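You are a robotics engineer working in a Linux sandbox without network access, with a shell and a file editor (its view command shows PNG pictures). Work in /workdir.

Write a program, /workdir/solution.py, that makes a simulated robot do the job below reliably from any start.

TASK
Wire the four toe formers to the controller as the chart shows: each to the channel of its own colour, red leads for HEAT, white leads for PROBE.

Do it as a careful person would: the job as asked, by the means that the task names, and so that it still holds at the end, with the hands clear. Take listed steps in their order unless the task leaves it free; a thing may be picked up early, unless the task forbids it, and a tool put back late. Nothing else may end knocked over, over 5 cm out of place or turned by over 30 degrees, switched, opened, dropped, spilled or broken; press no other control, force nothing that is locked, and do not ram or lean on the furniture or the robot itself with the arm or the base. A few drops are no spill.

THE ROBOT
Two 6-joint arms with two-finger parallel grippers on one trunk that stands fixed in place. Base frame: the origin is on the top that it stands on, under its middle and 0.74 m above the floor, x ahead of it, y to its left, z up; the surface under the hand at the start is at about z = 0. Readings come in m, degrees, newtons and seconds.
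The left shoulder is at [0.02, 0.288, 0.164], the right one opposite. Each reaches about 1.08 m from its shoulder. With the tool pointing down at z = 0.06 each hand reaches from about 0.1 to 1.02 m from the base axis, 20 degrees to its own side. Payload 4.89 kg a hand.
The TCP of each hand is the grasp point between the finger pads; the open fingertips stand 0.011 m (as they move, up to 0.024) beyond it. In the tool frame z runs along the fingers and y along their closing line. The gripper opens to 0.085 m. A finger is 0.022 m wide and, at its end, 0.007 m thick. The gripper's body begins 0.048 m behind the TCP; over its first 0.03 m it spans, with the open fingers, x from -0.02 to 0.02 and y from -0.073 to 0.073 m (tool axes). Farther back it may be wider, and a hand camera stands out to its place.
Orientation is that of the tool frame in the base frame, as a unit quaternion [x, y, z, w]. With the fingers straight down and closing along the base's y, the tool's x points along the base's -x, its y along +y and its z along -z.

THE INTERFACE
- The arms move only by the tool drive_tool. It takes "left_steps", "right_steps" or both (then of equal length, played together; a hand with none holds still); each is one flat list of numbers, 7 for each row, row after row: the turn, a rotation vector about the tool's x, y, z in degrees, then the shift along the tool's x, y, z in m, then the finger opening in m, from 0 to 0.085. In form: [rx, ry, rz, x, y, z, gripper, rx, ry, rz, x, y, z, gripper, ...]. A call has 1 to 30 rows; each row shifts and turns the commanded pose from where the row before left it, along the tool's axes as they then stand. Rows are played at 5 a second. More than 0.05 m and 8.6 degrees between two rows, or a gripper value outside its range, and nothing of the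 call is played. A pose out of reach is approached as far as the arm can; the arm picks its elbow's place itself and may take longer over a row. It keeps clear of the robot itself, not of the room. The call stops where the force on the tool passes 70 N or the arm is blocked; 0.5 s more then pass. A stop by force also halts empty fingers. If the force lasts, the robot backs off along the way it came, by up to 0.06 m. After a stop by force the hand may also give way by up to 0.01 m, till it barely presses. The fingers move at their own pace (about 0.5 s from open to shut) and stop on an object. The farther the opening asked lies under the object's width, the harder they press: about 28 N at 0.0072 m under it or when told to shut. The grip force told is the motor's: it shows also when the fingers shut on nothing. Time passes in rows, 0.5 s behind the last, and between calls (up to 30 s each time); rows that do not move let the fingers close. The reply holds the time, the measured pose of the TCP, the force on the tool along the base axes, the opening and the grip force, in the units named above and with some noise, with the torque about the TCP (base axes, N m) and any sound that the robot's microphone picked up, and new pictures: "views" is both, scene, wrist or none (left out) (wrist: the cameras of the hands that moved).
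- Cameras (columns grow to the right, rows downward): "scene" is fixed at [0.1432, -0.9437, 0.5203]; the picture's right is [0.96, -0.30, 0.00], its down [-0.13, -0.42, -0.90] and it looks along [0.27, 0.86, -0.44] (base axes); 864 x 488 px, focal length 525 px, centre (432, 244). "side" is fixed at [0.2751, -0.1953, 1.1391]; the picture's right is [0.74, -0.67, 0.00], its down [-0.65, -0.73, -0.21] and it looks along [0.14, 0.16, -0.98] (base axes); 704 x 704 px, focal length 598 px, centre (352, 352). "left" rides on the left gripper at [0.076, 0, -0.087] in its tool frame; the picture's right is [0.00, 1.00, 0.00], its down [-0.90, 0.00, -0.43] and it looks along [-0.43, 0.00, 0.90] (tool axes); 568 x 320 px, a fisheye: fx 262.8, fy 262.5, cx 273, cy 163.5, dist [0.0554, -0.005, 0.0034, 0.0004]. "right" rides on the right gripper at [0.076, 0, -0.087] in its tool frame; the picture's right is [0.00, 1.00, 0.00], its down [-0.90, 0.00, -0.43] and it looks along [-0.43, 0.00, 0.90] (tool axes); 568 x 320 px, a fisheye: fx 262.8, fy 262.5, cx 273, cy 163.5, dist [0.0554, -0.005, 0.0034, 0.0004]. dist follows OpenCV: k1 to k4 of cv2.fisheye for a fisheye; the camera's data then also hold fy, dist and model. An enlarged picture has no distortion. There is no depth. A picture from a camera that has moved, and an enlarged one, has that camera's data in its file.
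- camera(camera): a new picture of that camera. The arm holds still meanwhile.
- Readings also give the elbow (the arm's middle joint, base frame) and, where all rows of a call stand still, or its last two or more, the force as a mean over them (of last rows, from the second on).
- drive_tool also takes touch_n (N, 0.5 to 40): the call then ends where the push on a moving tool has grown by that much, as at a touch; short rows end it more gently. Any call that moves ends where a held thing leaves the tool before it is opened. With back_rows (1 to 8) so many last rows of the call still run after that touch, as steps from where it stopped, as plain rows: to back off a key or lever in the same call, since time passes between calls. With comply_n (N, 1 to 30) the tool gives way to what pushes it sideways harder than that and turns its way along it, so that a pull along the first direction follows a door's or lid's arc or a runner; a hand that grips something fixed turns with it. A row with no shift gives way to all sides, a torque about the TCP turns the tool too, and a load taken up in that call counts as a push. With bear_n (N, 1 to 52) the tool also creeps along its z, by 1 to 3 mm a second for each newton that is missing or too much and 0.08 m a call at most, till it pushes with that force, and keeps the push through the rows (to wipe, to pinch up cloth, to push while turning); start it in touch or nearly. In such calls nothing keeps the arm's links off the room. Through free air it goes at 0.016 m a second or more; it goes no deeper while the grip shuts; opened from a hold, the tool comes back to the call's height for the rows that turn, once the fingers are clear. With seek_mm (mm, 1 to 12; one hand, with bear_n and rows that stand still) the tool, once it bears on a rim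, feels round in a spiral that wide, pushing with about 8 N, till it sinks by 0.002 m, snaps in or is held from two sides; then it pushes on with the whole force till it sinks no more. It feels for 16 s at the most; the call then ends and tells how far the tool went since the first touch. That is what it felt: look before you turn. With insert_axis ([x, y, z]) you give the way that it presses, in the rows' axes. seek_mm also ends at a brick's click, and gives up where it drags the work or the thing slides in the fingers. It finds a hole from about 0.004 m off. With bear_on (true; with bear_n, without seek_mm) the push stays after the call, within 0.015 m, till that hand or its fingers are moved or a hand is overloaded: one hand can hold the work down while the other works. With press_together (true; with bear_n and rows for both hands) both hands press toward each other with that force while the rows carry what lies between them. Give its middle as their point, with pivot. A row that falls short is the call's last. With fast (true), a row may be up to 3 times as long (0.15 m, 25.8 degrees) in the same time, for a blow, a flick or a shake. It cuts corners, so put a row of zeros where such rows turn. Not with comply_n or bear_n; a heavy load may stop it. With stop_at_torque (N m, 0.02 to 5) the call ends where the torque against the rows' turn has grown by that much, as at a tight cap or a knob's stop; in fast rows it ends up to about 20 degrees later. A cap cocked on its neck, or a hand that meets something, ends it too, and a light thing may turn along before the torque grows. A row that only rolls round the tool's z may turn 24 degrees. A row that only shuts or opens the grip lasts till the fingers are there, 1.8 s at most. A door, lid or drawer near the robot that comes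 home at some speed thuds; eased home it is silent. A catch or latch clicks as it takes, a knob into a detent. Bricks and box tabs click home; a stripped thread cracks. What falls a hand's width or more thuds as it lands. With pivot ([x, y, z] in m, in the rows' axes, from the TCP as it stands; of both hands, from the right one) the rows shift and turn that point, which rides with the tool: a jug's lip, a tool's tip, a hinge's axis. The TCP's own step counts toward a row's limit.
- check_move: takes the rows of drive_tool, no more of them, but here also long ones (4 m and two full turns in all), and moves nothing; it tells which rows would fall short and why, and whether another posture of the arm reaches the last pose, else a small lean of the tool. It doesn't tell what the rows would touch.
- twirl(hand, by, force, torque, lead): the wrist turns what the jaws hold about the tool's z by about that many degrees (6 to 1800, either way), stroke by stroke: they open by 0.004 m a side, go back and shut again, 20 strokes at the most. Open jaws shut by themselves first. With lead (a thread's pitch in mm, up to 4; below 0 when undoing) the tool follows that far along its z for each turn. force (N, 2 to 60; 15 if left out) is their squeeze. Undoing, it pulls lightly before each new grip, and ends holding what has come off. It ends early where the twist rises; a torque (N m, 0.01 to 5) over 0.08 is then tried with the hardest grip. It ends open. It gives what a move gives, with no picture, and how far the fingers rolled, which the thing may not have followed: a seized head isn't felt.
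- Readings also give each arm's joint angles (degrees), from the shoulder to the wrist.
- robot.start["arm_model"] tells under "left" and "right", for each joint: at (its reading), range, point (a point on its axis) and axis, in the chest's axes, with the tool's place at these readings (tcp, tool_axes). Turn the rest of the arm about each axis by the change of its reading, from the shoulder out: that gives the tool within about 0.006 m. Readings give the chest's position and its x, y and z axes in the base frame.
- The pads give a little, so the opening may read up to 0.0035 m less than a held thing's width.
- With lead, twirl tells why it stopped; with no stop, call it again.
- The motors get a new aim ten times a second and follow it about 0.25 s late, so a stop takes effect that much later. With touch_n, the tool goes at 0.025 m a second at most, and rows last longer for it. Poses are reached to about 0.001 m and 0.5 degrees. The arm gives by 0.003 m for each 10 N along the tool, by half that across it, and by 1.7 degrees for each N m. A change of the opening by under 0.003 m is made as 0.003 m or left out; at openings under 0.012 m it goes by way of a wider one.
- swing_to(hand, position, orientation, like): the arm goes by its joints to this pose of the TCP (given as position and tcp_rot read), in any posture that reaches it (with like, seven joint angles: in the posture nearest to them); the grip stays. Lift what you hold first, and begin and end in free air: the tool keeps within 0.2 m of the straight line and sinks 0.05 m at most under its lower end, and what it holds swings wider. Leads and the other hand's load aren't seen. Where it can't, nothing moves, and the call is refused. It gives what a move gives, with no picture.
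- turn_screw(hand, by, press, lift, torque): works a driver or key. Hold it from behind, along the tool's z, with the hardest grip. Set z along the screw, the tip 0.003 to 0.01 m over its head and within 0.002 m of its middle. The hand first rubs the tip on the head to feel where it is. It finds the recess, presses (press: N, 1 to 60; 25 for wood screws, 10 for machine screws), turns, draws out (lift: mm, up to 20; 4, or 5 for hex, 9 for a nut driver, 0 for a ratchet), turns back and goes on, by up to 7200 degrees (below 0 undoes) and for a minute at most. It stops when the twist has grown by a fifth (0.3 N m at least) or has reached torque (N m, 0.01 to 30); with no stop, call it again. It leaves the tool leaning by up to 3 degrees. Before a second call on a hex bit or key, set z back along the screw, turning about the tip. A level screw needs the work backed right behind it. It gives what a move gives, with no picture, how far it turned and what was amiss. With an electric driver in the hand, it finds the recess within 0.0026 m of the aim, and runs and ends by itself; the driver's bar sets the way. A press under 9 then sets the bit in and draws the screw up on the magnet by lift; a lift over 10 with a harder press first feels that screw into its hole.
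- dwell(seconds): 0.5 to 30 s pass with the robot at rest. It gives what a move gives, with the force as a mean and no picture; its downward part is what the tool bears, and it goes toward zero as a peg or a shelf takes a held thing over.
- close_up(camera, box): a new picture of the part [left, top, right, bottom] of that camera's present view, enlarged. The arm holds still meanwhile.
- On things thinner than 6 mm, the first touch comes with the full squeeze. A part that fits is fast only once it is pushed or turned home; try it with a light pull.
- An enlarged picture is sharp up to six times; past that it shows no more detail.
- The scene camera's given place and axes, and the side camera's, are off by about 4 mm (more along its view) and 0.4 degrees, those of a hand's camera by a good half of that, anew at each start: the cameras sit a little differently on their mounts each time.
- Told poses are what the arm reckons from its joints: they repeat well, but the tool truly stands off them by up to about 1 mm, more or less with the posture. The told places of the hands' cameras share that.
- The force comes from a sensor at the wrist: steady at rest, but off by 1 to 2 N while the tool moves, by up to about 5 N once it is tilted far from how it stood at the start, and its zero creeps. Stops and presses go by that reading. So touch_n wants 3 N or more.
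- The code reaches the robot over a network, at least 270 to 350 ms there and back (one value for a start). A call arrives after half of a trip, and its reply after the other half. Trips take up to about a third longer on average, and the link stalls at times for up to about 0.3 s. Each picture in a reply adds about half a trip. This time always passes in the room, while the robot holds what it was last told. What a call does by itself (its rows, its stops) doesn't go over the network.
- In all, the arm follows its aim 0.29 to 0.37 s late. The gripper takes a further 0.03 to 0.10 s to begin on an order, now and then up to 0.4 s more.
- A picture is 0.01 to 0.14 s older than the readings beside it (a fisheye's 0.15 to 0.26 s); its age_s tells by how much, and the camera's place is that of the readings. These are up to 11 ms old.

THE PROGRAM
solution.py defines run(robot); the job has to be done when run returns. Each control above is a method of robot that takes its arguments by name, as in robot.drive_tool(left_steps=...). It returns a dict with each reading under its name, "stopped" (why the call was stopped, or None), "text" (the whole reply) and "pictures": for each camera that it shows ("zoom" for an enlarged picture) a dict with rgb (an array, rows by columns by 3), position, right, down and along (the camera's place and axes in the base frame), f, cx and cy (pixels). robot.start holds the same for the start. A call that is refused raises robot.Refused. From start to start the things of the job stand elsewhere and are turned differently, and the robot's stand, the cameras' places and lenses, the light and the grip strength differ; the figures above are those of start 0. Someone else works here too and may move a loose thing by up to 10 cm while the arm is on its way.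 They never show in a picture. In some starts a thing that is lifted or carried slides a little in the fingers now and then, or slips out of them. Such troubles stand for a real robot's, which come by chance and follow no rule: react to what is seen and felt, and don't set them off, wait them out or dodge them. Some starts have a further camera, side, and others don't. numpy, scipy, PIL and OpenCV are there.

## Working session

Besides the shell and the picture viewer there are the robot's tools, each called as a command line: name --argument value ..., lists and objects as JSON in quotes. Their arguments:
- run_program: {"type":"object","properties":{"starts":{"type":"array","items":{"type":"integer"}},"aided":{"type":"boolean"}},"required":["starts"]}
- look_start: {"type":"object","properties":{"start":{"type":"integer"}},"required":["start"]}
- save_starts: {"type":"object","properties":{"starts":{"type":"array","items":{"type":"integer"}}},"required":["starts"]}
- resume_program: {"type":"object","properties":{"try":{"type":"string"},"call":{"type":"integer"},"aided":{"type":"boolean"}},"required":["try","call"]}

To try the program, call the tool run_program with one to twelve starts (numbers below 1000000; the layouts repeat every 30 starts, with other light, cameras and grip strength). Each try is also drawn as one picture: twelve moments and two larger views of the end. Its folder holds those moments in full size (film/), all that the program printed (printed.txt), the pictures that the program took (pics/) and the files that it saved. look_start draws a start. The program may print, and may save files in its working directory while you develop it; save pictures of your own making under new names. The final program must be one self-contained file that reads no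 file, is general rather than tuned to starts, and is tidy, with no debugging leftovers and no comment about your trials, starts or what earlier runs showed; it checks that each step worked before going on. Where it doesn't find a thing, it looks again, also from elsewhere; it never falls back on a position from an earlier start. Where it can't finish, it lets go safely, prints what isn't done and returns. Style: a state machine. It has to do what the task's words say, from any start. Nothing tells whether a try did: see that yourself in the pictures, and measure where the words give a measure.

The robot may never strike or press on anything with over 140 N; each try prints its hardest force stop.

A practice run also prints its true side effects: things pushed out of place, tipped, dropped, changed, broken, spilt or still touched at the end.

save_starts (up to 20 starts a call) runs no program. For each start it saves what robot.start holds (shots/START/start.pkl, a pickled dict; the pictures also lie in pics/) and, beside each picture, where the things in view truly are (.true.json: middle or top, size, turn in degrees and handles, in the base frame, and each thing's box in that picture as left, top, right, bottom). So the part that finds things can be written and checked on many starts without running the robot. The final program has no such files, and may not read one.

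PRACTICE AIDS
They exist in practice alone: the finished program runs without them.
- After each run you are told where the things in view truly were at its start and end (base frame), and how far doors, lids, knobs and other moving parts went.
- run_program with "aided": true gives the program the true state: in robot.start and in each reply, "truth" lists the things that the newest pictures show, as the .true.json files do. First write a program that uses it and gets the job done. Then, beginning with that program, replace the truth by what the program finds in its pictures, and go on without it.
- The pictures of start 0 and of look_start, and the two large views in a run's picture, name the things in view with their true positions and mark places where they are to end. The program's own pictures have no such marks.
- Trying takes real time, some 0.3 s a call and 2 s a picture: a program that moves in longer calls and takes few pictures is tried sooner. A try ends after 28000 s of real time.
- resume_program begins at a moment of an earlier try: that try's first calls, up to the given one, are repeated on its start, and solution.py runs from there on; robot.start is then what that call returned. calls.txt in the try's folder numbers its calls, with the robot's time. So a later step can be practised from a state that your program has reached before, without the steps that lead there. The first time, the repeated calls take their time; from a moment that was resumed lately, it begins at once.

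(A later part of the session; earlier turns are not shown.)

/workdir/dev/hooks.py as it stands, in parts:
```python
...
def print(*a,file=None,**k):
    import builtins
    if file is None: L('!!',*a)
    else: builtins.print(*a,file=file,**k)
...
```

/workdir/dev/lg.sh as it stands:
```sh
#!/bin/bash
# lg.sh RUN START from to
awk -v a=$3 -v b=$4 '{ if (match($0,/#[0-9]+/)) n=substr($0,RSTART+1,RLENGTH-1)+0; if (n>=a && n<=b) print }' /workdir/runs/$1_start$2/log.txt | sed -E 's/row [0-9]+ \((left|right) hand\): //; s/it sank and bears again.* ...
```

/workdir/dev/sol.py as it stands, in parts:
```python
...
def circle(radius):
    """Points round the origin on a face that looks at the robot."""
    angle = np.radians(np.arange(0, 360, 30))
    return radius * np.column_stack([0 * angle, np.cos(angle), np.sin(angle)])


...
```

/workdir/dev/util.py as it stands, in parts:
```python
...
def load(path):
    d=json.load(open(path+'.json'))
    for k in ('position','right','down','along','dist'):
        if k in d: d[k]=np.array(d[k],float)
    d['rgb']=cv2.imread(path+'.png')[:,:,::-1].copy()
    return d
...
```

```bash
cd /workdir && for s in 4 6 11 12; do echo "=== $s"; grep -n -B4 -A2 -iE "force|blocked" runs/014_start$s/log.txt | sed -E 's/row [0-9]+ \((left|right) hand\): //' | cut -c1-170 | head -50; done
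```

```text
=== 4
261-   #215 r n22 touch tip[331.4 -79.9   5. ] F[ 3.  -1.7  0.3] w3.1 
262-   #216 r n2  tip[331.8 -80.1   5.1] F[ 3.2 -1.4  0.7] w16.1 
263-   #217 r n2  tip[330.9 -79.5  35.2] F[ 3.  -1.  -0.9] w16.1 
264-SURVEY #217 t431
265:   #218 r n12  tip[343.5 -90.4 133.5] F[ 0.8  0.1 -0.1] w71.3 the force on the tool passed its limit at 82 N (the readings are from  pop
266-CHOOSE #220 t433
267-  -> blue PROBE 1st [ 348.4 -262.5] 17 0.86 to [ 469.4 -287.7]
--
271-TAKE #223 t438
272-   #224 r n6  tip[ 350.8 -278.6   41.5] F[ 1.1 -0.4  0.2] w0.0 
273-   #225 r n9 touch tip[ 344.4 -261.8   17.8] F[ 1.3 -0.9  0.1] w0.0 
274-   #226 r n2  tip[ 344.4 -261.8   17.7] F[ 1.4 -0.8  0.1] w22.1 
275:   #227 r n5 touch tip[ 345.  -261.6   16.4] F[ 1.7 -0.4  1.7] w22.1 the force on the tool changed by as much as was asked
276-   #228 r n1  tip[ 344.8 -261.5   16.5] F[ 0.6 -0.1  0. ] w22.1 
277-!! blue PROBE: the grasp failed
--
287-TAKE #236 t459
288-   #237 r n7  tip[ 307.  -231.4   42.3] F[1.4 0.9 0.7] w0.0 
289-   #238 r n9 touch tip[ 289.4 -233.6   18.7] F[1.3 0.8 0.5] w0.0 
290-   #239 r n2  tip[ 289.4 -233.6   18.7] F[ 1.6  0.4 -0.2] w22.1 
291:   #240 r n5 touch tip[ 289.8 -233.5   16.6] F[ 0.9 -0.4  1.2] w22.1 the force on the tool changed by as much as was asked
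292-   #241 r n1  tip[ 289.1 -233.4   16.5] F[1.1 0.3 0.5] w22.1 
293-!! purple PROBE: the grasp failed
--
319-TAKE #262 t507
320-   #263 r n8  tip[ 300.7 -241.8   41.8] F[1.7 0.3 0. ] w0.0 
321-   #264 r n10 touch tip[ 280.8 -238.7   18.3] F[1.4 0.7 0.3] w0.0 
322-   #265 r n2  tip[ 281.  -238.7   18.3] F[ 1.7  0.  -0.5] w22.1 
323:   #266 r n4 touch tip[ 281.2 -238.6   16.6] F[1.3 0.  1.1] w22.1 the force on the tool changed by as much as was asked
324-   #267 r n1  tip[ 281.2 -238.6   16.7] F[ 1.1 -0.1  0.9] w22.1 
325-!! purple PROBE: the grasp failed
--
336-   #276 r n3  tip[ 326.1 -261.5  227.6] F[ 0.2 -0.6  0. ] w25.9 
337-   #278 r n8  tip[ 268.1 -191.3   42.9] F[ 0.6 -0.2 -0.1] w0.0 
338-   #279 r n12 touch tip[ 288.8 -196.8    8.5] F[-0.4 -0.5 -0.1] w0.0 
339-   #280 r n2  tip[ 288.6 -196.7    8.6] F[-0.5 -0.4  0.1] w15.6 
340:   #281 r n3 touch tip[ 288.7 -196.7    4.8] F[-0.5 -0.5  2.6] w15.6 the force on the tool changed by as much as was asked
341-   #282 r n1  tip[ 288.6 -196.7    5. ] F[-0.4  0.3  1.3] w15.6 
342-   #283 r n2  tip[ 288.6 -196.7    5. ] F[0.3 0.  1. ] w15.6 
--
351-TAKE #290 t556
352-   #291 r n7  tip[ 281.3 -240.9   42.2] F[1.8 0.2 0.4] w0.0 
353-   #292 r n9 touch tip[ 300.  -241.8   18.3] F[ 0.4  0.9 -0.3] w0.0 
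354-   #293 r n2  tip[ 300.  -241.9   18.4] F[ 0.8  0.7 -0.3] w22.1 
355:   #294 r n5 touch tip[ 300.3 -241.4   16.6] F[1.9 0.9 1.9] w22.1 the force on the tool changed by as much as was asked
356-   #295 r n1  tip[ 300.1 -241.6   16.8] F[1.5 0.6 0.8] w22.1 
357-!! purple PROBE: the grasp failed
--
405-TAKE #336 t645
406-   #337 r n6  tip[ 392.9 -136.1   42.1] F[ 0.4 -0.3  0.2] w0.0 
=== 6
246-   #203 r n25 touch tip[ 342.1 -278.     7.1] F[0.9 0.6 0.2] w2.4 
247-   #204 r n2  tip[ 342.3 -277.9    7.1] F[1.  0.6 0.3] w15.7 
248-   #205 r n3  tip[ 341.5 -278.    37.5] F[ 0.8  0.8 -1.7] w15.7 
249-SURVEY #205 t416
250:   #206 r n11  tip[ 354.4 -277.5  159.9] F[-0.5  0.2 -0.9] w76.4 the force on the tool passed its limit at 92 N (the readings are from  pop, pop, thud
251-CHOOSE #208 t418
252-  -> purple PROBE 1st [ 321.7 -309.2] -29 0.92 to [ 466.2 -187.7]
--
316-   #261 r n7 touch tip[ 305.3 -298.4    2.2] F[-0.1 -0.1 -0.2] w25.7 
317-   #262 r n2  tip[ 305.3 -298.4    2.2] F[-0.3  0.1  0.1] w14.0 
318-PUT_DOWN #262 t520
319-   #263 r n10  tip[ 293.8 -210.5   17.4] F[-0.4  0.7 -0.1] w14.0 
320:   #264 r n5 touch tip[ 294.4 -210.5    2.3] F[0.  0.4 0.1] w14.0 the force on the tool changed by as much as was asked
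321-   #265 r n2  tip[ 294.4 -210.5    2.2] F[-0.1  0.2 -0.1] w22.7 
322-   #266 r n3  tip[ 294.6 -210.5   32.5] F[ 0.1  0.2 -0.9] w22.7 
=== 11
93-   #80 l n4  tip[466.7 102.6 227.8] F[ 1.  -1.1  0.9] w25.5 
94-   #82 l n6  tip[388.7 108.8  43. ] F[ 0.7 -1.4  0.7] w0.0 
95-   #83 l n11 touch tip[391.5  91.1  11.6] F[ 1.3 -0.9  0.3] w0.0 
96-   #84 l n2  tip[391.5  91.3  11.6] F[ 0.8 -0.8  0.2] w16.1 
97:   #85 l n3 touch tip[391.5  91.3   5.4] F[ 0.5 -1.   1.9] w16.1 the force on the tool changed by as much as was asked
98-   #86 l n1  tip[391.4  91.3   5.5] F[ 0.3 -0.9  1.2] w16.1 
99-   #87 l n2  tip[391.4  91.4   5.5] F[ 0.3 -1.2  0.8] w0.0 
--
116-   #103 l n25 touch tip[331.7 108.8   4.4] F[ 1.9 -1.8  0.7] w3.2 
117-   #104 l n2  tip[331.9 108.6   4.5] F[ 2.2 -1.8  1. ] w16.1 
118-   #105 l n2  tip[331.1 108.7  34.7] F[ 1.4 -1.1  0.1] w16.1 
119-SURVEY #105 t208
120:   #106 l n11  tip[343.7 107.5 130.1] F[ 0.7 -1.   1.3] w75.7 the force on the tool passed its limit at 87 N (the readings are from  pop
121-CHOOSE #108 t210
122-  -> yellow PROBE 1st [279.5 -24.3] -101 0.86 to [466.5  -1.9]
--
126-TAKE #111 t216
127-   #112 l n8  tip[262.6 -16.8  41.5] F[ 0.6 -0.5  0.3] w0.0 
128-   #113 l n9 touch tip[280.7 -19.7  17.6] F[-0.2 -0.2  1.4] w0.0 
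129-   #114 l n2  tip[280.7 -19.6  17.8] F[0.  0.1 1.4] w22.1 
130:   #115 l n5 touch tip[280.6 -19.8  16.6] F[-0.4  0.7  3.1] w22.1 the force on the tool changed by as much as was asked
131-   #116 l n1  tip[280.9 -19.7  16.9] F[-0.4  0.2  1.8] w22.1 
132-!! yellow PROBE: the grasp failed
=== 12
156-   #128 l n6 touch tip[520.  315.4   7.1] F[-0.7  0.5 -0.6] w26.0 
157-   #129 l n2  tip[520.  315.4   7. ] F[-0.9  0.5 -0.6] w14.1 
158-PUT_DOWN #129 t265
159-   #130 l n15  tip[380.7 338.6  21.8] F[-1.8 -0.3 -0.2] w14.1 
160:   #131 l n5 touch tip[380.9 338.7  20.8] F[-1.6 -0.5  0.5] w14.1 the force on the tool changed by as much as was asked
161-   #132 l n2  tip[380.7 338.7  20.7] F[-1.4 -0.7 -0.8] w22.0 
162-   #133 l n3  tip[380.8 338.8  50.5] F[-1.2 -0.4 -2. ] w22.0 
--
175-   #142 l n4  tip[390.5 321.6 226.7] F[ 0.8  0.  -0.1] w25.5 
176-   #144 l n5  tip[321.4 360.9  41.6] F[-0.1  0.6  0.1] w0.0 
177-   #145 l n11 touch tip[318.9 342.1   8.3] F[0.5 1.3 0.2] w0.0 
178-   #146 l n2  tip[319.  342.    8.3] F[0.5 1.4 0.2] w16.1 
179:   #147 l n3 touch tip[319.2 341.8   0.9] F[-0.5 -0.4  0.8] w16.1 the force on the tool changed by as much as was asked
180-   #148 l n1  tip[319.2 341.8   0.9] F[-0.5 -0.4  0.6] w16.1 
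181-   #149 l n2  tip[319.2 341.9   1. ] F[-0.4  0.3  0.8] w3.5 
--
192-TAKE #158 t314
193-   #159 l n6  tip[367.2 282.   42.3] F[-2.1  0.2 -0.8] w0.0 
194-   #160 l n9 touch tip[367.6 300.4  21.1] F[-1.6 -0.5 -1. ] w0.0 
195-   #161 l n2  tip[367.6 300.3  21. ] F[-2.  -0.4 -1.2] w22.0 
196:   #162 l n4 touch tip[367.6 300.4  12.4] F[-2.   0.2 -0.7] w22.0 the force on the tool changed by as much as was asked
197-   #163 l n1  tip[367.5 300.2  13.5] F[-1.9 -0.2 -0.7] w22.0 
198-   #164 l n2  tip[367.5 300.2  13.8] F[-1.6 -0.4  0.2] w14.1 
--
248-TAKE #204 t404
249-   #205 l n6  tip[285.3 108.7  42.8] F[ 0.3 -0.5  1. ] w0.0 
250-   #206 l n9 touch tip[303.4 105.8  19.4] F[-1.5  0.1  0.1] w0.0 
251-   #207 l n2  tip[303.5 105.8  19.4] F[-1.5  0.   0. ] w22.0 
252:   #208 l n5 touch tip[303.7 105.1   8.9] F[-0.3  1.1  2.7] w22.0 the force on the tool changed by as much as was asked
253-   #209 l n1  tip[303.5 105.1   9.3] F[-0.1  0.6  1.7] w22.0 
254-!! green HEAT: the grasp failed
--
280-TAKE #230 t449
281-   #231 l n6  tip[337.5 121.   42.2] F[-0.1 -0.5  0.3] w0.0 
282-   #232 l n9 touch tip[352.6 111.   18.5] F[-0.5  0.1  0.5] w0.0 
283-   #233 l n2  tip[352.2 110.7  18.9] F[-1.2  1.   1.9] w21.6 
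284:   #234 l n4 touch tip[352.2 111.1  17. ] F[-0.5  1.   0.9] w21.6 the force on the tool changed by as much as was asked
285-   #235 l n1  tip[352.  110.9  17.4] F[-0.4  1.   0.7] w21.6 
286-!! green HEAT: the grasp failed
--
296-TAKE #243 t471
297-   #244 l n6  tip[337.  123.7  42.9] F[0.1 0.2 0.4] w0.0 
298-   #245 l n9 touch tip[351.6 113.1  18.9] F[-0.5  0.2  0.5] w0.0 
299-   #246 l n2  tip[351.6 113.1  19. ] F[-0.9  0.7  0.9] w21.6 
300:   #247 l n4 touch tip[351.9 112.7  15.4] F[-0.2  0.4  1.5] w21.6 the force on the tool changed by as much as was asked
301-   #248 l n1  tip[352.  112.7  15.6] F[-0.3  0.2  1.5] w21.6 
302-!! green HEAT: the grasp failed
--
344-TAKE #286 t544
345-   #287 l n6  tip[335.7 115.2  42.8] F[-0.7  0.   0.8] w0.0 
```

```bash
cd /workdir && for s in 4 6 11 12; do echo "=== $s"; grep -n -B8 -A2 -iE "passed its limit|blocked" runs/014_start$s/log.txt | cut -c1-170 | head -60; done; grep -h -o "the force on the tool passed.*" runs/014_start12/calls.txt | head
```

```text
=== 4
257-   #211 r n11 touch tip[ 373.5 -120.4    8.2] F[ 0.6 -1.1  0.1] w0.0 
258-   #212 r n2  tip[ 373.5 -120.5    8.2] F[ 1.  -1.  -0.3] w16.1 
259-   #213 r n3 touch tip[ 373.6 -120.3    1.1] F[ 0.8 -0.8  0.6] w16.1 
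260-   #214 r n2  tip[ 373.6 -120.3    1.1] F[ 0.9 -0.5  0.6] w3.1 
261-   #215 r n22 touch tip[331.4 -79.9   5. ] F[ 3.  -1.7  0.3] w3.1 
262-   #216 r n2  tip[331.8 -80.1   5.1] F[ 3.2 -1.4  0.7] w16.1 
263-   #217 r n2  tip[330.9 -79.5  35.2] F[ 3.  -1.  -0.9] w16.1 
264-SURVEY #217 t431
265:   #218 r n12  tip[343.5 -90.4 133.5] F[ 0.8  0.1 -0.1] w71.3 the force on the tool passed its limit at 82 N (the readings are from  pop
266-CHOOSE #220 t433
267-  -> blue PROBE 1st [ 348.4 -262.5] 17 0.86 to [ 469.4 -287.7]
=== 6
242-   #199 r n11 touch tip[ 409.5 -268.9   11.5] F[0.5 0.5 0. ] w0.0 
243-   #200 r n2  tip[ 408.5 -269.2   11.7] F[0.1 0.9 0.3] w15.9 
244-   #201 r n3 touch tip[ 408.5 -269.8    3.7] F[0.5 1.3 0.6] w15.9 
245-   #202 r n2  tip[ 408.5 -269.6    3.8] F[0.4 0.8 0.3] w2.4 
246-   #203 r n25 touch tip[ 342.1 -278.     7.1] F[0.9 0.6 0.2] w2.4 
247-   #204 r n2  tip[ 342.3 -277.9    7.1] F[1.  0.6 0.3] w15.7 
248-   #205 r n3  tip[ 341.5 -278.    37.5] F[ 0.8  0.8 -1.7] w15.7 
249-SURVEY #205 t416
250:   #206 r n11  tip[ 354.4 -277.5  159.9] F[-0.5  0.2 -0.9] w76.4 the force on the tool passed its limit at 92 N (the readings are from  pop, pop, thud
251-CHOOSE #208 t418
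252-  -> purple PROBE 1st [ 321.7 -309.2] -29 0.92 to [ 466.2 -187.7]
=== 11
112-   #99 l n11 touch tip[391.7  77.4   7.8] F[ 0.9 -0.6  1.5] w0.0 
113-   #100 l n2  tip[391.8  77.3   7.8] F[ 1.1 -0.7  1.6] w16.1 
114-   #101 l n3 touch tip[392.1  76.9   0.8] F[ 1.2 -1.1  1.9] w16.1 
115-   #102 l n2  tip[392.   76.9   0.8] F[ 0.6 -0.4  1.6] w3.2 
116-   #103 l n25 touch tip[331.7 108.8   4.4] F[ 1.9 -1.8  0.7] w3.2 
117-   #104 l n2  tip[331.9 108.6   4.5] F[ 2.2 -1.8  1. ] w16.1 
118-   #105 l n2  tip[331.1 108.7  34.7] F[ 1.4 -1.1  0.1] w16.1 
119-SURVEY #105 t208
120:   #106 l n11  tip[343.7 107.5 130.1] F[ 0.7 -1.   1.3] w75.7 the force on the tool passed its limit at 87 N (the readings are from  pop
121-CHOOSE #108 t210
122-  -> yellow PROBE 1st [279.5 -24.3] -101 0.86 to [466.5  -1.9]
=== 12
513-INSPECT #423 t810
514-   #424 r n9  tip[ 400.2 -297.1  226.9] F[-0.3 -0.1  0.6] w26.4 
515-  grasp [ 359.  -237.2] -55 along -4 0.022 12.0 z8.0 entry [-16. -18.] 0.92
516-TAKE #426 t815
517-   #427 r n6  tip[ 334.3 -234.6   41.4] F[ 0.3 -0.1  0.7] w0.0 
518-   #428 r n10 touch tip[ 356.6 -233.8   17.7] F[-0.7 -0.2  0.3] w0.0 
519-   #429 r n2  tip[ 356.5 -233.9   17.7] F[-0.2 -0.1  0.2] w22.0 
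520-   #430 r n4 touch tip[ 356.4 -233.8    7.5] F[-0.3 -0.3  2.6] w22.4 
521:   #431 r n2  tip[ 357.1 -231.8   15. ] F[-1.7  0.1  4.9] w2.9 the force on the tool passed its limit at 198 N (the readings are from
522-!! blue HEAT: the grasp failed
523-   #432 r n2  tip[ 356.9 -231.4   15. ] F[0.6 0.7 4.5] w21.6 
```

```bash
cd /workdir && ls runs/014_start12 | head -100 | tr '\n' ' '; ls runs/014_start12/film | head -30; sed -n '425,436p' runs/014_start12/calls.txt | cut -c1-400; dev/lg.sh 014 12 405 484
```

```text
b_015.png b_030.png b_045.png b_060.png b_077.png b_091.png b_108.png b_123.png b_136.png b_138.png b_155.png b_171.png b_186.png b_201.png b_214.png b_227.png b_240.png b_253.png b_268.png b_283.png b_296.png b_306v.png b_313.png b_328.png b_343.png b_345.png b_360.png b_376.png b_393.png b_410.png b_423.png b_436.png b_463.png b_480.png c_015.png c_030.png c_045.png c_060.png c_077.png c_091.png c_108.png c_123.png c_136.png c_138.png c_155.png c_171.png c_186.png c_201.png c_214.png c_227.png c_240.png c_253.png c_268.png c_283.png c_296.png c_313.png c_328.png c_343.png c_345.png c_360.png c_376.png c_393.png c_410.png c_423.png c_436.png c_463.png c_480.png calls.txt film film.png log.txt pics printed.txt solution.py state_012.pkl state_027.pkl state_042.pkl state_057.pkl state_074.pkl state_088.pkl state_105.pkl state_120.pkl state_133.pkl state_152.pkl state_168.pkl state_183.pkl state_198.pkl state_211.pkl state_224.pkl state_237.pkl state_250.pkl state_265.pkl state_280.pkl state_293.pkl state_306.pkl state_310.pkl state_325.pkl state_340.pkl state_357.pkl state_373.pkl 00_0s.png
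01_39s.png
02_76s.png
03_108s.png
04_167s.png
05_234s.png
06_326s.png
07_449s.png
08_620s.png
09_728s.png
10_855s.png
11_961s.png
425 815.0 s close_up
426 815.6 s check_move
427 817.9 s drive_tool
428 820.9 s drive_tool
429 822.5 s drive_tool
430 824.3 s drive_tool
431 827.0 s drive_tool
432 828.6 s drive_tool
433 830.2 s drive_tool
434 833.9 s drive_tool
435 834.2 s close_up
436 834.7 s close_up
   #405 r n2 seek_ tip[453.6 -95.8  30.3] F[-2.3  0.8  0.1] w14.1 it sank and bears again, or is held from two sides [0.0127, -0.0001, 0.0013] snap
RELEASE #405 t781
   #406 r n2  tip[453.6 -95.8  30.2] F[-0.6  0.6  0. ] w18.7 
   #407 r n3  tip[453.6 -96.1  60.4] F[-0.5  0.  -0.5] w18.7 
SURVEY #407 t784
   #408 r n12  tip[ 369.3 -328.6  396. ] F[-0.8  0.5 -0.2] w84.7 
CHOOSE #410 t788
  -> blue HEAT 2nd [ 357.7 -234.9] -45 0.74 to [ 468.3 -358.3]
INSPECT #410 t788
   #411 r n8  tip[ 411.6 -288.2  227.7] F[-0.2 -0.5  0.5] w25.5 
  grasp [ 358.2 -235.7] -46 along -4 0.022 12.0 z8.0 entry [-19. -18.] 0.92
TAKE #413 t793
   #414 r n6  tip[ 331.5 -234.9   42.5] F[-0.4  0.   0.4] w0.0 
   #415 r n10 touch tip[ 354.9 -232.4   18.7] F[-0.7 -0.1  0. ] w0.0 
   #416 r n2  tip[ 355.  -232.5   18.7] F[-0.8 -0.3  0.1] w22.0 
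   #417 r n4 touch tip[ 355.7 -232.6   15.2] F[0.  0.5 2.5] w22.0 the force on the tool changed by as much as was asked
   #418 r n1  tip[ 355.7 -232.5   15.6] F[-0.1  0.8  1.4] w22.0 
!! blue HEAT: the grasp failed
   #419 r n2  tip[ 355.7 -232.5   15.6] F[-0.2  0.6  1.7] w22.0 
   #420 r n2  tip[ 355.3 -232.7   44.9] F[-0.2 -0.5 -0.1] w22.0 
SURVEY #420 t806
   #421 r n11  tip[ 368.  -328.1  394.7] F[-0.9 -0.5 -0.5] w85.1 
CHOOSE #423 t810
  -> blue HEAT 2nd [ 357.5 -235.5] -55 0.70 to [ 468.3 -358.3]
INSPECT #423 t810
   #424 r n9  tip[ 400.2 -297.1  226.9] F[-0.3 -0.1  0.6] w26.4 
  grasp [ 359.  -237.2] -55 along -4 0.022 12.0 z8.0 entry [-16. -18.] 0.92
TAKE #426 t815
   #427 r n6  tip[ 334.3 -234.6   41.4] F[ 0.3 -0.1  0.7] w0.0 
   #428 r n10 touch tip[ 356.6 -233.8   17.7] F[-0.7 -0.2  0.3] w0.0 
   #429 r n2  tip[ 356.5 -233.9   17.7] F[-0.2 -0.1  0.2] w22.0 
   #430 r n4 touch tip[ 356.4 -233.8    7.5] F[-0.3 -0.3  2.6] w22.4 
   #431 r n2  tip[ 357.1 -231.8   15. ] F[-1.7  0.1  4.9] w2.9 the force on the tool passed its limit at 198 N (the readings are from
!! blue HEAT: the grasp failed
   #432 r n2  tip[ 356.9 -231.4   15. ] F[0.6 0.7 4.5] w21.6 
   #433 r n3  tip[ 356.7 -231.7   43.9] F[-0.4  0.2 -0.3] w21.6 
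SURVEY #433 t830
   #434 r n13  tip[ 369.7 -327.9  394.8] F[ 0.2  0.6 -0.2] w85.1 
CHOOSE #436 t834
  -> blue HEAT 2nd [ 351.8 -245.6] -67 0.78 to [ 468.3 -358.3]
INSPECT #436 t834
   #437 r n10  tip[ 390.5 -310.5  226.6] F[-1.  -0.1  0.1] w26.4 
  grasp [ 352.2 -246.5] -67 along -4 0.022 12.0 z8.0 entry [-10. -18.] 0.94
TAKE #439 t839
   #440 r n6  tip[ 331.5 -243.8   41.3] F[0.7 0.  0.7] w0.0 
   #441 r n9 touch tip[ 351.  -242.8   17.5] F[-0.4  0.1 -0.1] w0.0 
   #442 r n2  tip[ 350.9 -242.9   17.4] F[-0.5  0.3 -0.3] w22.0 
   #443 r n4 touch tip[ 350.9 -242.7    7.4] F[ 0.  -0.3  2.2] w22.0 
   #444 r n2  tip[ 351.7 -242.6   10.2] F[0.6 0.  8.9] w15.2 
CARRY #444 t850
   #445 r n20  tip[ 428.3 -357.5   37.2] F[-0.1  0.4  0.8] w14.3 
INSERT #445 t855
   #447 r n1  tip[ 434.8 -361.8   35.9] F[-0.7  1.6 -0.5] w14.3 
   #448 r n2 seek_ tip[ 458.7 -361.8   38.2] F[-3.5  0.7  0.7] w14.1 it sank and bears again, or is held from two sides [0.0191, 0.0004, 0.0036]
   #449 r n3  tip[ 435.6 -361.4   38.3] F[ 0.6  0.8 -0.5] w14.1 
   #450 r n2  tip[ 435.7 -362.6   33.9] F[0.  0.9 0.4] w14.1 
   #451 r n2 seek_ tip[ 456.7 -359.8   35.2] F[-6.6 -0.5 -2.1] w14.1  [0.0005, 0.0038, 0.0013]
   #452 r n3  tip[ 436.6 -359.6   36.9] F[-0.3  0.8 -0.2] w14.1 
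   #453 r n1  tip[ 436.8 -362.3   33.3] F[-0.1  1.5  0.2] w14.1 
   #454 r n2 seek_ tip[ 456.5 -363.9   31.9] F[-9.5 -1.5  9.7] w14.3  [0.0005, -0.0006, -0.0017]
   #455 r n3  tip[ 438.6 -362.    29.4] F[ 0.4  0.9 -0.5] w14.3 
   #456 r n1  tip[ 438.7 -362.    29.6] F[ 0.2  0.8 -0.4] w14.3 
!! blue HEAT: the plug did not snap in
PUT_DOWN #456 t914
   #457 r n13  tip[ 418.8 -362.6   64.4] F[-0.2  1.2  0. ] w14.3 
   #458 r n15 touch tip[ 418.9 -362.6   64.4] F[-0.1  1.3 -0.5] w14.3 
   #459 r n2  tip[ 418.9 -362.6   64.3] F[-0.2  1.1 -0.1] w22.0 
   #460 r n3  tip[ 418.5 -361.9   94.2] F[0.4 1.6 0.4] w22.0 
SURVEY #460 t920
   #461 r n10  tip[ 368.  -327.5  395.2] F[ 0.3  0.8 -0.3] w85.1 
CHOOSE #463 t923
  -> blue HEAT 2nd [ 417.7 -353.1] -60 0.76 to [ 466.7 -362.5]
INSPECT #463 t923
   #464 r n10  tip[ 456.4 -417.3  227.4] F[0.  0.4 0. ] w26.0 
TUG #465 t929
!! blue HEAT: the plug is hemmed in; pulling it clear
   #467 r n4  tip[ 416.9 -349.1  227. ] F[-0.2 -0.4 -0.4] w26.0 
   #469 r n6  tip[ 378.6 -256.8   42. ] F[ 0.2 -0.1  0.7] w0.0 
   #470 r n13 touch tip[ 378.6 -284.1   10.9] F[0.1 0.6 0. ] w0.0 
   #471 r n2  tip[ 378.7 -284.1   10.9] F[ 0.1  0.7 -0.1] w16.1 
   #472 r n3 touch tip[ 379.1 -284.4    3.3] F[0.  0.1 0.3] w16.1 
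   #473 r n2  tip[ 379.1 -284.4    3.3] F[ 0.3 -0.2  0.3] w2.9 
   #474 r n19 touch tip[ 351.8 -259.     7.8] F[ 1.4 -1.4  0.6] w2.9 the force on the tool changed by as much as was asked
   #475 r n3  tip[ 358.2 -265.5    7.6] F[0.1 0.8 0.3] w2.9 
   #476 r n2  tip[ 358.4 -265.3    7.7] F[1.3 1.8 0.4] w15.6 
   #477 r n2  tip[ 359.1 -265.3   37.7] F[ 0.7  0.8 -0.2] w15.6 
SURVEY #477 t952
   #478 r n14  tip[ 368.5 -329.1  394.5] F[-0.2  0.1 -0.1] w85.1 
CHOOSE #480 t955
  -> blue HEAT 2nd [ 405.6 -298.6] -37 0.79 to [ 466.7 -362.5]
INSPECT #480 t955
   #481 r n7  tip[ 465.9 -344.1  226.5] F[-0.3  0.1 -0.5] w26.4 
END filled 12 t960 cpu 44
```

```bash
cd /workdir && cat dev/sh.py; python3 dev/sh.py -s 500 -c 3 014:12:z412,z425,c423,z436,b435,b422
```

```text
"""sh.py [-c cols] [-s size] RUN:START:item ...   item = z<call> (zoom at/after call), b<call>, c<call>, f (film)"""
import sys, glob, re, os; sys.path.insert(0,'/workdir/dev')
import cv2, numpy as np
a=sys.argv[1:]; cols=4; size=420
while a[0].startswith('-'):
    if a[0]=='-c': cols=int(a[1])
    if a[0]=='-s': size=int(a[1])
    a=a[2:]
ims=[]
for spec in a:
    run,st,items=spec.split(':'); d=f'/workdir/runs/{run}_start{st}'
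    calls=[int(re.match(r'\s*(\d+)',l).group(1)) for l in open(d+'/calls.txt') if 'close_up' in l]
    zs=sorted(glob.glob(d+'/pics/*_zoom.png'),key=lambda f:int(os.path.basename(f).split('_')[0])); calls=calls[len(calls)-len(zs):]
    for it in items.split(','):
        n=int(it[1:])
        if it[0]=='z': k=next(i for i,c in enumerate(calls) if c>=n); f=zs[k]; it='z%d'%calls[k]
        else: f=min(glob.glob(d+f'/{it[0]}_*.png'),key=lambda f:abs(int(re.findall(r'_(\d+)v?\.png',f)[0])-n))
        im=cv2.imread(f)
        if it[0]=='b': im=im[40:480,100:700]
        s=size/im.shape[0]; im=cv2.resize(im,None,fx=s,fy=s,interpolation=cv2.INTER_AREA if s<1 else cv2.INTER_LINEAR)
        cv2.putText(im,f'{st}:{it}',(4,size-8),0,0.55,(0,255,255),1); ims.append(im[:size])
rows=[np.hstack(ims[i:i+cols]) for i in range(0,len(ims),cols)]; W=max(r.shape[1] for r in rows)
if os.path.exists('/workdir/v/a.png'): os.remove('/workdir/v/a.png')
cv2.imwrite('/workdir/v/a.png',np.vstack([np.pad(r,((0,0),(0,W-r.shape[1]),(0,0))) for r in rows]))
```

View /workdir/v/a.png

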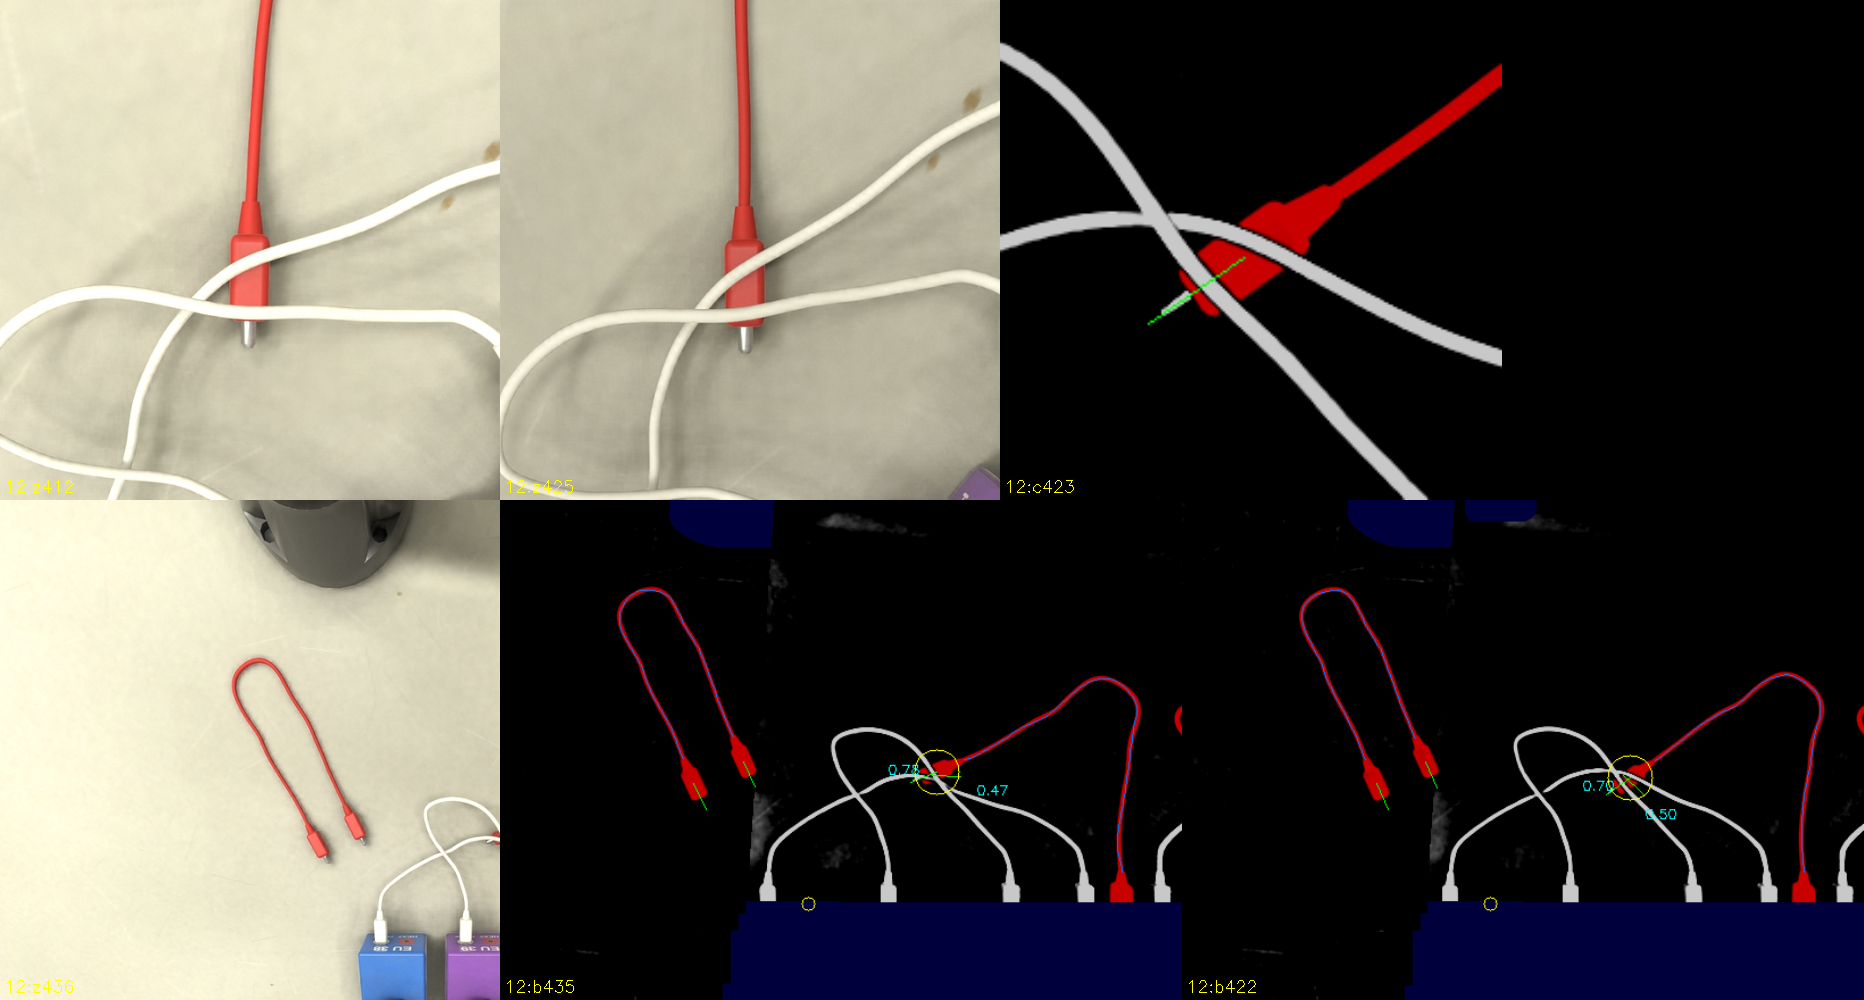

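```bash
cd /workdir && python3 dev/sh.py -s 330 -c 4 014:12:b15,b45,b77,b108,b123,b155,b186,b201,b313,b343,b360,b393 && grep -E "^  ->|^!!" runs/014_start12/log.txt | cut -c1-90 | head -60
```

```text
  -> yellow HEAT 1st [340.4  90.5] -11 0.91 to [469.7 129.9]
  -> yellow HEAT 2nd [343.5  31.7] -62 0.93 to [469.9  28.3]
  -> green PROBE 1st [422.  -34.6] 26 0.96 to [468.7 -64.3]
  -> green PROBE 2nd [397.9   8. ] 20 0.94 to [469.5 199.5]
  -> yellow PROBE 1st [304.1 108.2] -43 0.82 to [470.1  -1.7]
!! yellow PROBE: the plug slipped out of the fingers
  -> yellow PROBE 1st [316.7  93.4] -36 0.94 to [470.1  -1.7]
  -> yellow PROBE 2nd [348.5 193.5] 60 0.97 to [469.7  99.9]
  -> green HEAT 1st [523.2 318.4] 33 0.94 to [468.5 -34.5]
  -> green HEAT 1st [393.8 330.8] -14 0.78 to [468.5 -34.5]
  -> green HEAT 1st [393.8 330.8] -14 0.78 to [468.5 -34.5]
!! green HEAT: the plug is hemmed in; pulling it clear
  -> green HEAT 1st [368.7 300.8] -4 0.76 to [468.5 -34.5]
  -> green HEAT 1st [378.7 280.1] 2 0.91 to [468.5 -34.5]
  -> green HEAT 2nd [293.4  97.5] 107 0.95 to [469.5 229.5]
  -> green HEAT 2nd [303.2 105.3] 79 0.96 to [469.5 229.5]
!! green HEAT: the grasp failed
  -> green HEAT 2nd [339.  109.6] 57 0.93 to [469.5 229.5]
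!! green HEAT: the grasp failed
  -> green HEAT 2nd [356.7 112.5] 60 0.94 to [469.5 229.5]
!! green HEAT: the grasp failed
  -> green HEAT 2nd [354.6 114.5] 63 0.86 to [469.5 229.5]
!! green HEAT: the grasp failed
  -> green HEAT 2nd [357.3 111.4] 63 0.93 to [469.5 229.5]
!! green HEAT: the plug is hemmed in; pulling it clear
  -> green HEAT 2nd [348.5 107.1] 67 0.90 to [469.5 229.5]
!! green HEAT: the plug is hemmed in; pulling it clear
  -> green HEAT 2nd [355.3 111. ] 69 0.93 to [469.5 229.5]
!! green HEAT: the grasp failed
  -> green HEAT 2nd [362.2 113.7] 64 0.97 to [469.5 229.5]
!! green HEAT: the grasp failed
  -> purple PROBE 1st [ 397.3 -296.2] 3 0.98 to [ 468.3 -187.5]
  -> purple PROBE 2nd [ 400.9 -336.8] -37 0.97 to [ 468.3 -288.9]
  -> blue PROBE 1st [ 422.7 -150.8] 19 0.99 to [ 468.1 -388.1]
  -> blue PROBE 1st [ 407.1 -105.1] 21 0.99 to [ 468.5 -126.1]
  -> blue PROBE 2nd [ 422.6 -150.7] 19 0.99 to [ 468.1 -388.1]
!! blue PROBE: the plug is hemmed in; pulling it clear
  -> blue PROBE 2nd [ 393.1 -193.2] -26 0.81 to [ 468.1 -388.1]
  -> blue HEAT 1st [ 330.6 -198.2] 26 0.89 to [468.5 -96.1]
  -> blue HEAT 2nd [ 357.7 -234.9] -45 0.74 to [ 468.3 -358.3]
!! blue HEAT: the grasp failed
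  -> blue HEAT 2nd [ 357.5 -235.5] -55 0.70 to [ 468.3 -358.3]
!! blue HEAT: the grasp failed
  -> blue HEAT 2nd [ 351.8 -245.6] -67 0.78 to [ 468.3 -358.3]
!! blue HEAT: the plug did not snap in
  -> blue HEAT 2nd [ 417.7 -353.1] -60 0.76 to [ 466.7 -362.5]
!! blue HEAT: the plug is hemmed in; pulling it clear
  -> blue HEAT 2nd [ 405.6 -298.6] -37 0.79 to [ 466.7 -362.5]
```

View /workdir/v/a.png

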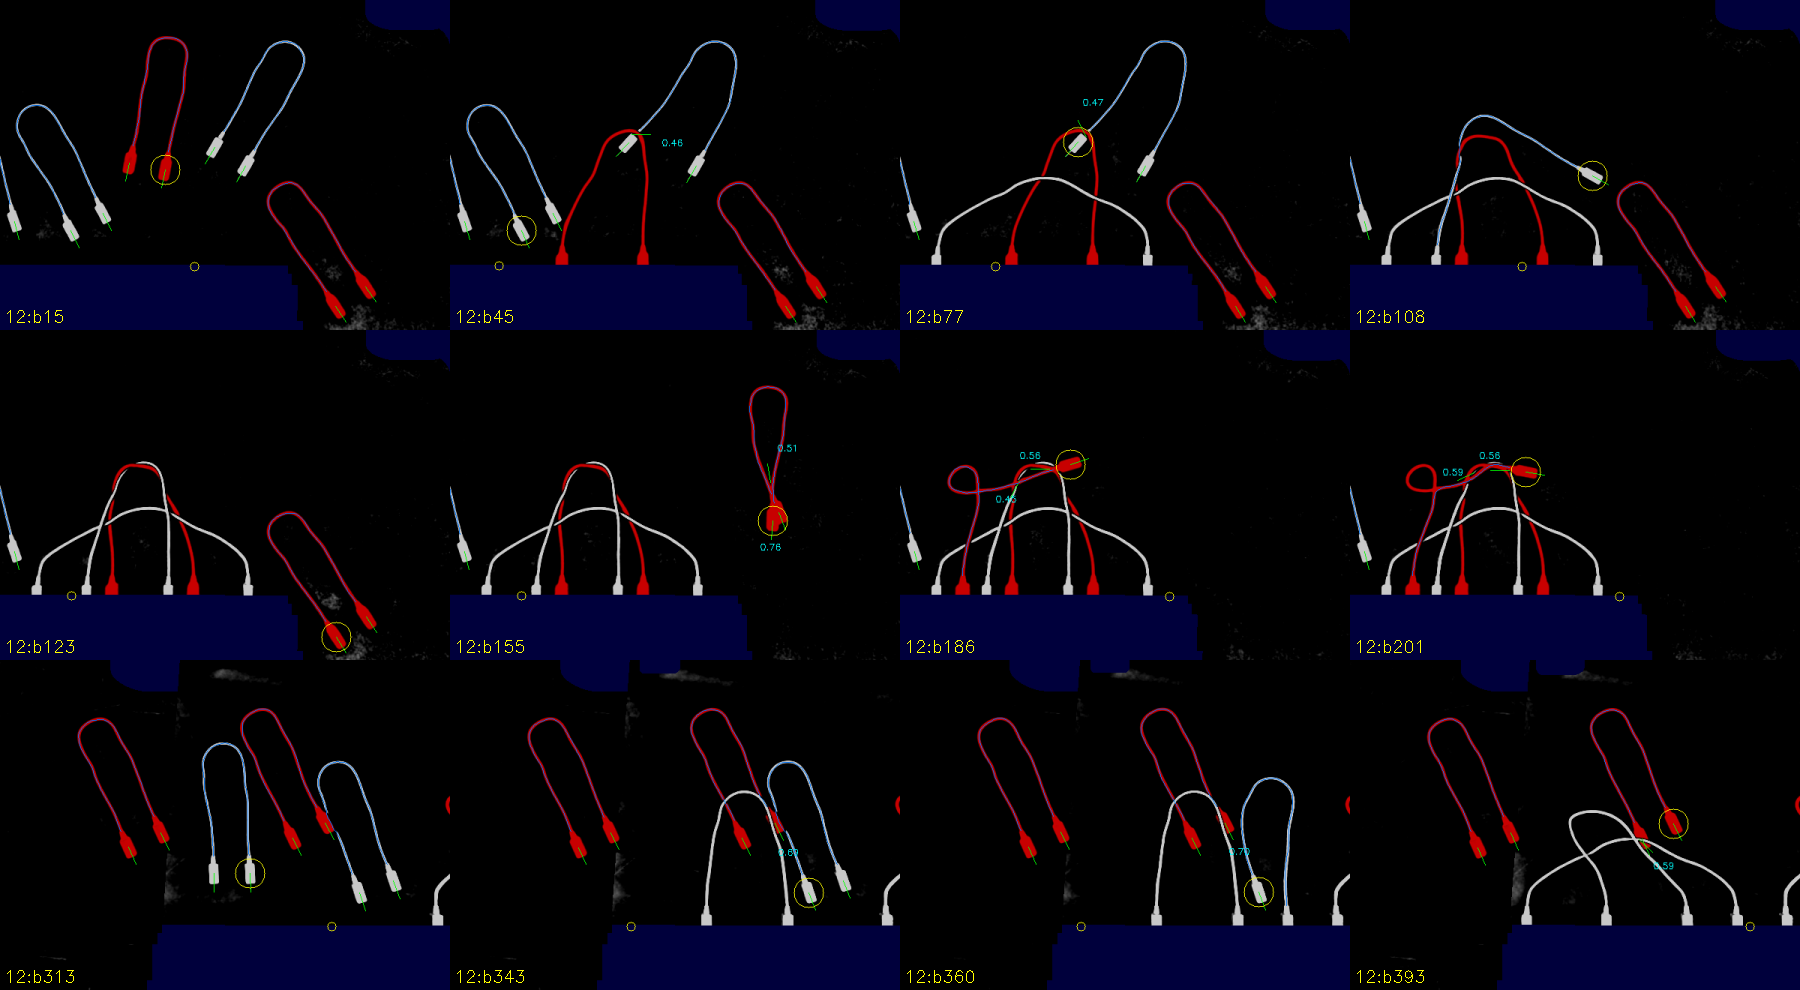

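```bash
cd /workdir && ls shots | tr '\n' ' ' && ls shots/1 shots/1/pics && python3 - <<'E'
import json,glob
d=json.load(open(sorted(glob.glob('/workdir/shots/1/pics/*scene*.true.json'))[0]))
print(type(d)); 
t=d if isinstance(d,list) else d.get('things',d)
for x in t[:40]: print(str(x)[:200])
E
```

```text
0 1 10 11 12 13 14 15 16 17 18 19 2 3 4 5 6 7 8 9 shots/1:
pics
start.pkl

shots/1/pics:
000_left.json
000_left.png
000_left.true.json
000_right.json
000_right.png
000_right.true.json
000_scene.json
000_scene.png
000_scene.true.json
000_side.json
000_side.png
000_side.true.json
<class 'dict'>
{'name': 'red heater lead', 'centre': [0.361, 0.453, 0.003], 'corners': [[0.295, 0.474, 0.002], [0.417, 0.389, 0.007], [0.443, 0.429, 0.007], [0.316, 0.504, 0.002]], 'top_z': 0.007, 'box': [282, 195, 
{'name': 'red heater plug', 'centre': [0.461, 0.418, 0.007], 'size': [0.014, 0.014, 0.048], 'yaw': -123.0, 'tilt': 90, 'foot_top_z': [0.0, 0.014], 'box': [344, 193, 362, 200]}
{'name': 'red heater plug', 'centre': [0.435, 0.377, 0.007], 'size': [0.014, 0.014, 0.048], 'yaw': -123.0, 'tilt': 90, 'foot_top_z': [0.0, 0.014], 'box': [340, 201, 359, 208]}
{'name': 'white probe lead', 'centre': [0.229, -0.25, 0.003], 'corners': [[0.164, -0.242, 0.002], [0.171, -0.279, 0.002], [0.313, -0.263, 0.007], [0.307, -0.215, 0.007]], 'top_z': 0.007, 'box': [340, 
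{'name': 'white probe plug', 'centre': [0.331, -0.212, 0.007], 'size': [0.014, 0.014, 0.052], 'yaw': -83.0, 'tilt': 90, 'foot_top_z': [0.0, 0.014], 'box': [404, 334, 430, 348]}
{'name': 'white probe plug', 'centre': [0.337, -0.26, 0.007], 'size': [0.014, 0.014, 0.052], 'yaw': -83.0, 'tilt': 90, 'foot_top_z': [0.0, 0.014], 'box': [420, 348, 446, 362]}
{'name': 'red heater lead', 'centre': [0.304, 0.162, 0.003], 'corners': [[0.239, 0.182, 0.002], [0.24, 0.141, 0.002], [0.385, 0.135, 0.007], [0.386, 0.183, 0.007]], 'top_z': 0.007, 'box': [295, 240, 3
{'name': 'red heater plug', 'centre': [0.408, 0.183, 0.007], 'size': [0.014, 0.014, 0.048], 'yaw': -92.0, 'tilt': 90, 'foot_top_z': [0.0, 0.014], 'box': [359, 234, 380, 243]}
{'name': 'red heater plug', 'centre': [0.406, 0.135, 0.007], 'size': [0.014, 0.014, 0.048], 'yaw': -92.0, 'tilt': 90, 'foot_top_z': [0.0, 0.014], 'box': [367, 243, 388, 252]}
{'name': 'white probe lead', 'centre': [0.292, -0.055, 0.003], 'corners': [[0.227, -0.042, 0.002], [0.231, -0.079, 0.002], [0.375, -0.074, 0.007], [0.372, -0.026, 0.007]], 'top_z': 0.007, 'box': [325,
{'name': 'white probe plug', 'centre': [0.396, -0.025, 0.007], 'size': [0.014, 0.014, 0.052], 'yaw': -87.0, 'tilt': 90, 'foot_top_z': [0.0, 0.014], 'box': [393, 277, 416, 288]}
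{'name': 'white probe plug', 'centre': [0.399, -0.073, 0.007], 'size': [0.014, 0.014, 0.052], 'yaw': -87.0, 'tilt': 90, 'foot_top_z': [0.0, 0.014], 'box': [404, 287, 428, 299]}
{'name': 'red heater lead', 'centre': [0.298, -0.399, 0.003], 'corners': [[0.23, -0.404, 0.002], [0.246, -0.442, 0.002], [0.383, -0.394, 0.007], [0.367, -0.349, 0.007]], 'top_z': 0.007, 'box': [413, 3
{'name': 'red heater plug', 'centre': [0.387, -0.341, 0.007], 'size': [0.014, 0.014, 0.048], 'yaw': -70.0, 'tilt': 90, 'foot_top_z': [0.0, 0.014], 'box': [474, 365, 494, 382]}
{'name': 'red heater plug', 'centre': [0.403, -0.387, 0.007], 'size': [0.014, 0.014, 0.048], 'yaw': -70.0, 'tilt': 90, 'foot_top_z': [0.0, 0.014], 'box': [497, 377, 518, 395]}
{'name': 'white probe lead', 'centre': [0.305, 0.254, 0.003], 'corners': [[0.239, 0.249, 0.002], [0.253, 0.214, 0.002], [0.39, 0.259, 0.007], [0.374, 0.304, 0.007]], 'top_z': 0.007, 'box': [287, 220, 
```

View /workdir/start0/pics/000_scene.png

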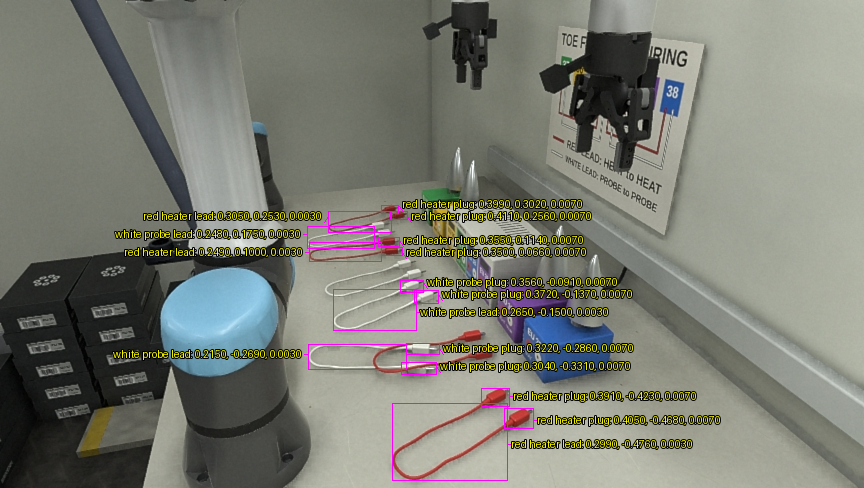

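```bash
cd /workdir && cat > dev/layouts.py <<'E'
import json,glob,numpy as np,cv2,pickle
ims=[];out={}
for s in range(20):
    things=[]
    for f in glob.glob(f'/workdir/shots/{s}/pics/*.true.json'):
        d=json.load(open(f)); things+= d if isinstance(d,list) else d['things']
    P={}; oth={}
    for t in things:
        if 'plug' in t['name'] and 'yaw' in t: P[tuple(t['centre'][:2])]=(t['name'][0],t['yaw']+90)
        elif 'lead' not in t['name'] and 'centre' in t: oth[t['name']]=t
    if s==0: print({k:(v['centre'],v.get('size')) for k,v in oth.items()})
    c=[v for k,v in oth.items() if 'controller' in k][0]['centre']
    im=np.full((190,400,3),40,np.uint8); k=300
    px=lambda x,y:(int(200+k*y),int(k*x+10))
    cv2.rectangle(im,px(0.469,c[1]-0.34),px(0.58,c[1]+0.34),(120,120,120),-1)
    for sd in(1,-1):
        cv2.circle(im,px(0.06,sd*0.42),int(k*.09),(90,90,90),-1); cv2.circle(im,px(0.06,sd*0.42),int(k*.30),(90,90,90),1)
        for a,b,dp in((.016,.278,.11),(.046,.308,.11),(.078,.18,.19),(.108,.21,.19)):
            t=np.linspace(0,1,30); pts=[px(0.469-0.035-(dp-0.035)*np.sin(np.pi*u)**(0.9 if dp<.15 else .6),c[1]+sd*(a+(b-a)*u)) for u in t]
            cv2.polylines(im,[np.array(pts)],False,(110,70,0),1)
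    for (x,y),(n,yaw) in P.items():
        a=np.radians(yaw); u=np.array([np.cos(a),np.sin(a)]); col=(0,0,255) if n=='r' else (255,255,255)
        cv2.line(im,px(x-.014*u[0],y-.014*u[1]),px(x+.014*u[0],y+.014*u[1]),col,4); cv2.line(im,px(x,y),px(x-.165*u[0],y-.165*u[1]),col,1)
    cv2.putText(im,f'{s} n{len(P)}',(2,185),0,0.5,(0,255,255)); ims.append(im); out[s]=(c[1],P)
pickle.dump(out,open('/workdir/dev/layouts.pkl','wb'))
cv2.imwrite('/workdir/v/a.png',np.vstack([np.hstack(ims[i:i+4]) for i in range(0,20,4)]))
E
python3 dev/layouts.py
```

```text
{}Traceback (most recent call last):
  File "/workdir/dev/layouts.py", line 12, in <module>
    c=[v for k,v in oth.items() if 'controller' in k][0]['centre']
      ~~~~~~~~~~~~~~~~~~~~~~~~~~~~~~~~~~~~~~~~~~~~~~~^^^
IndexError: list index out of range
```

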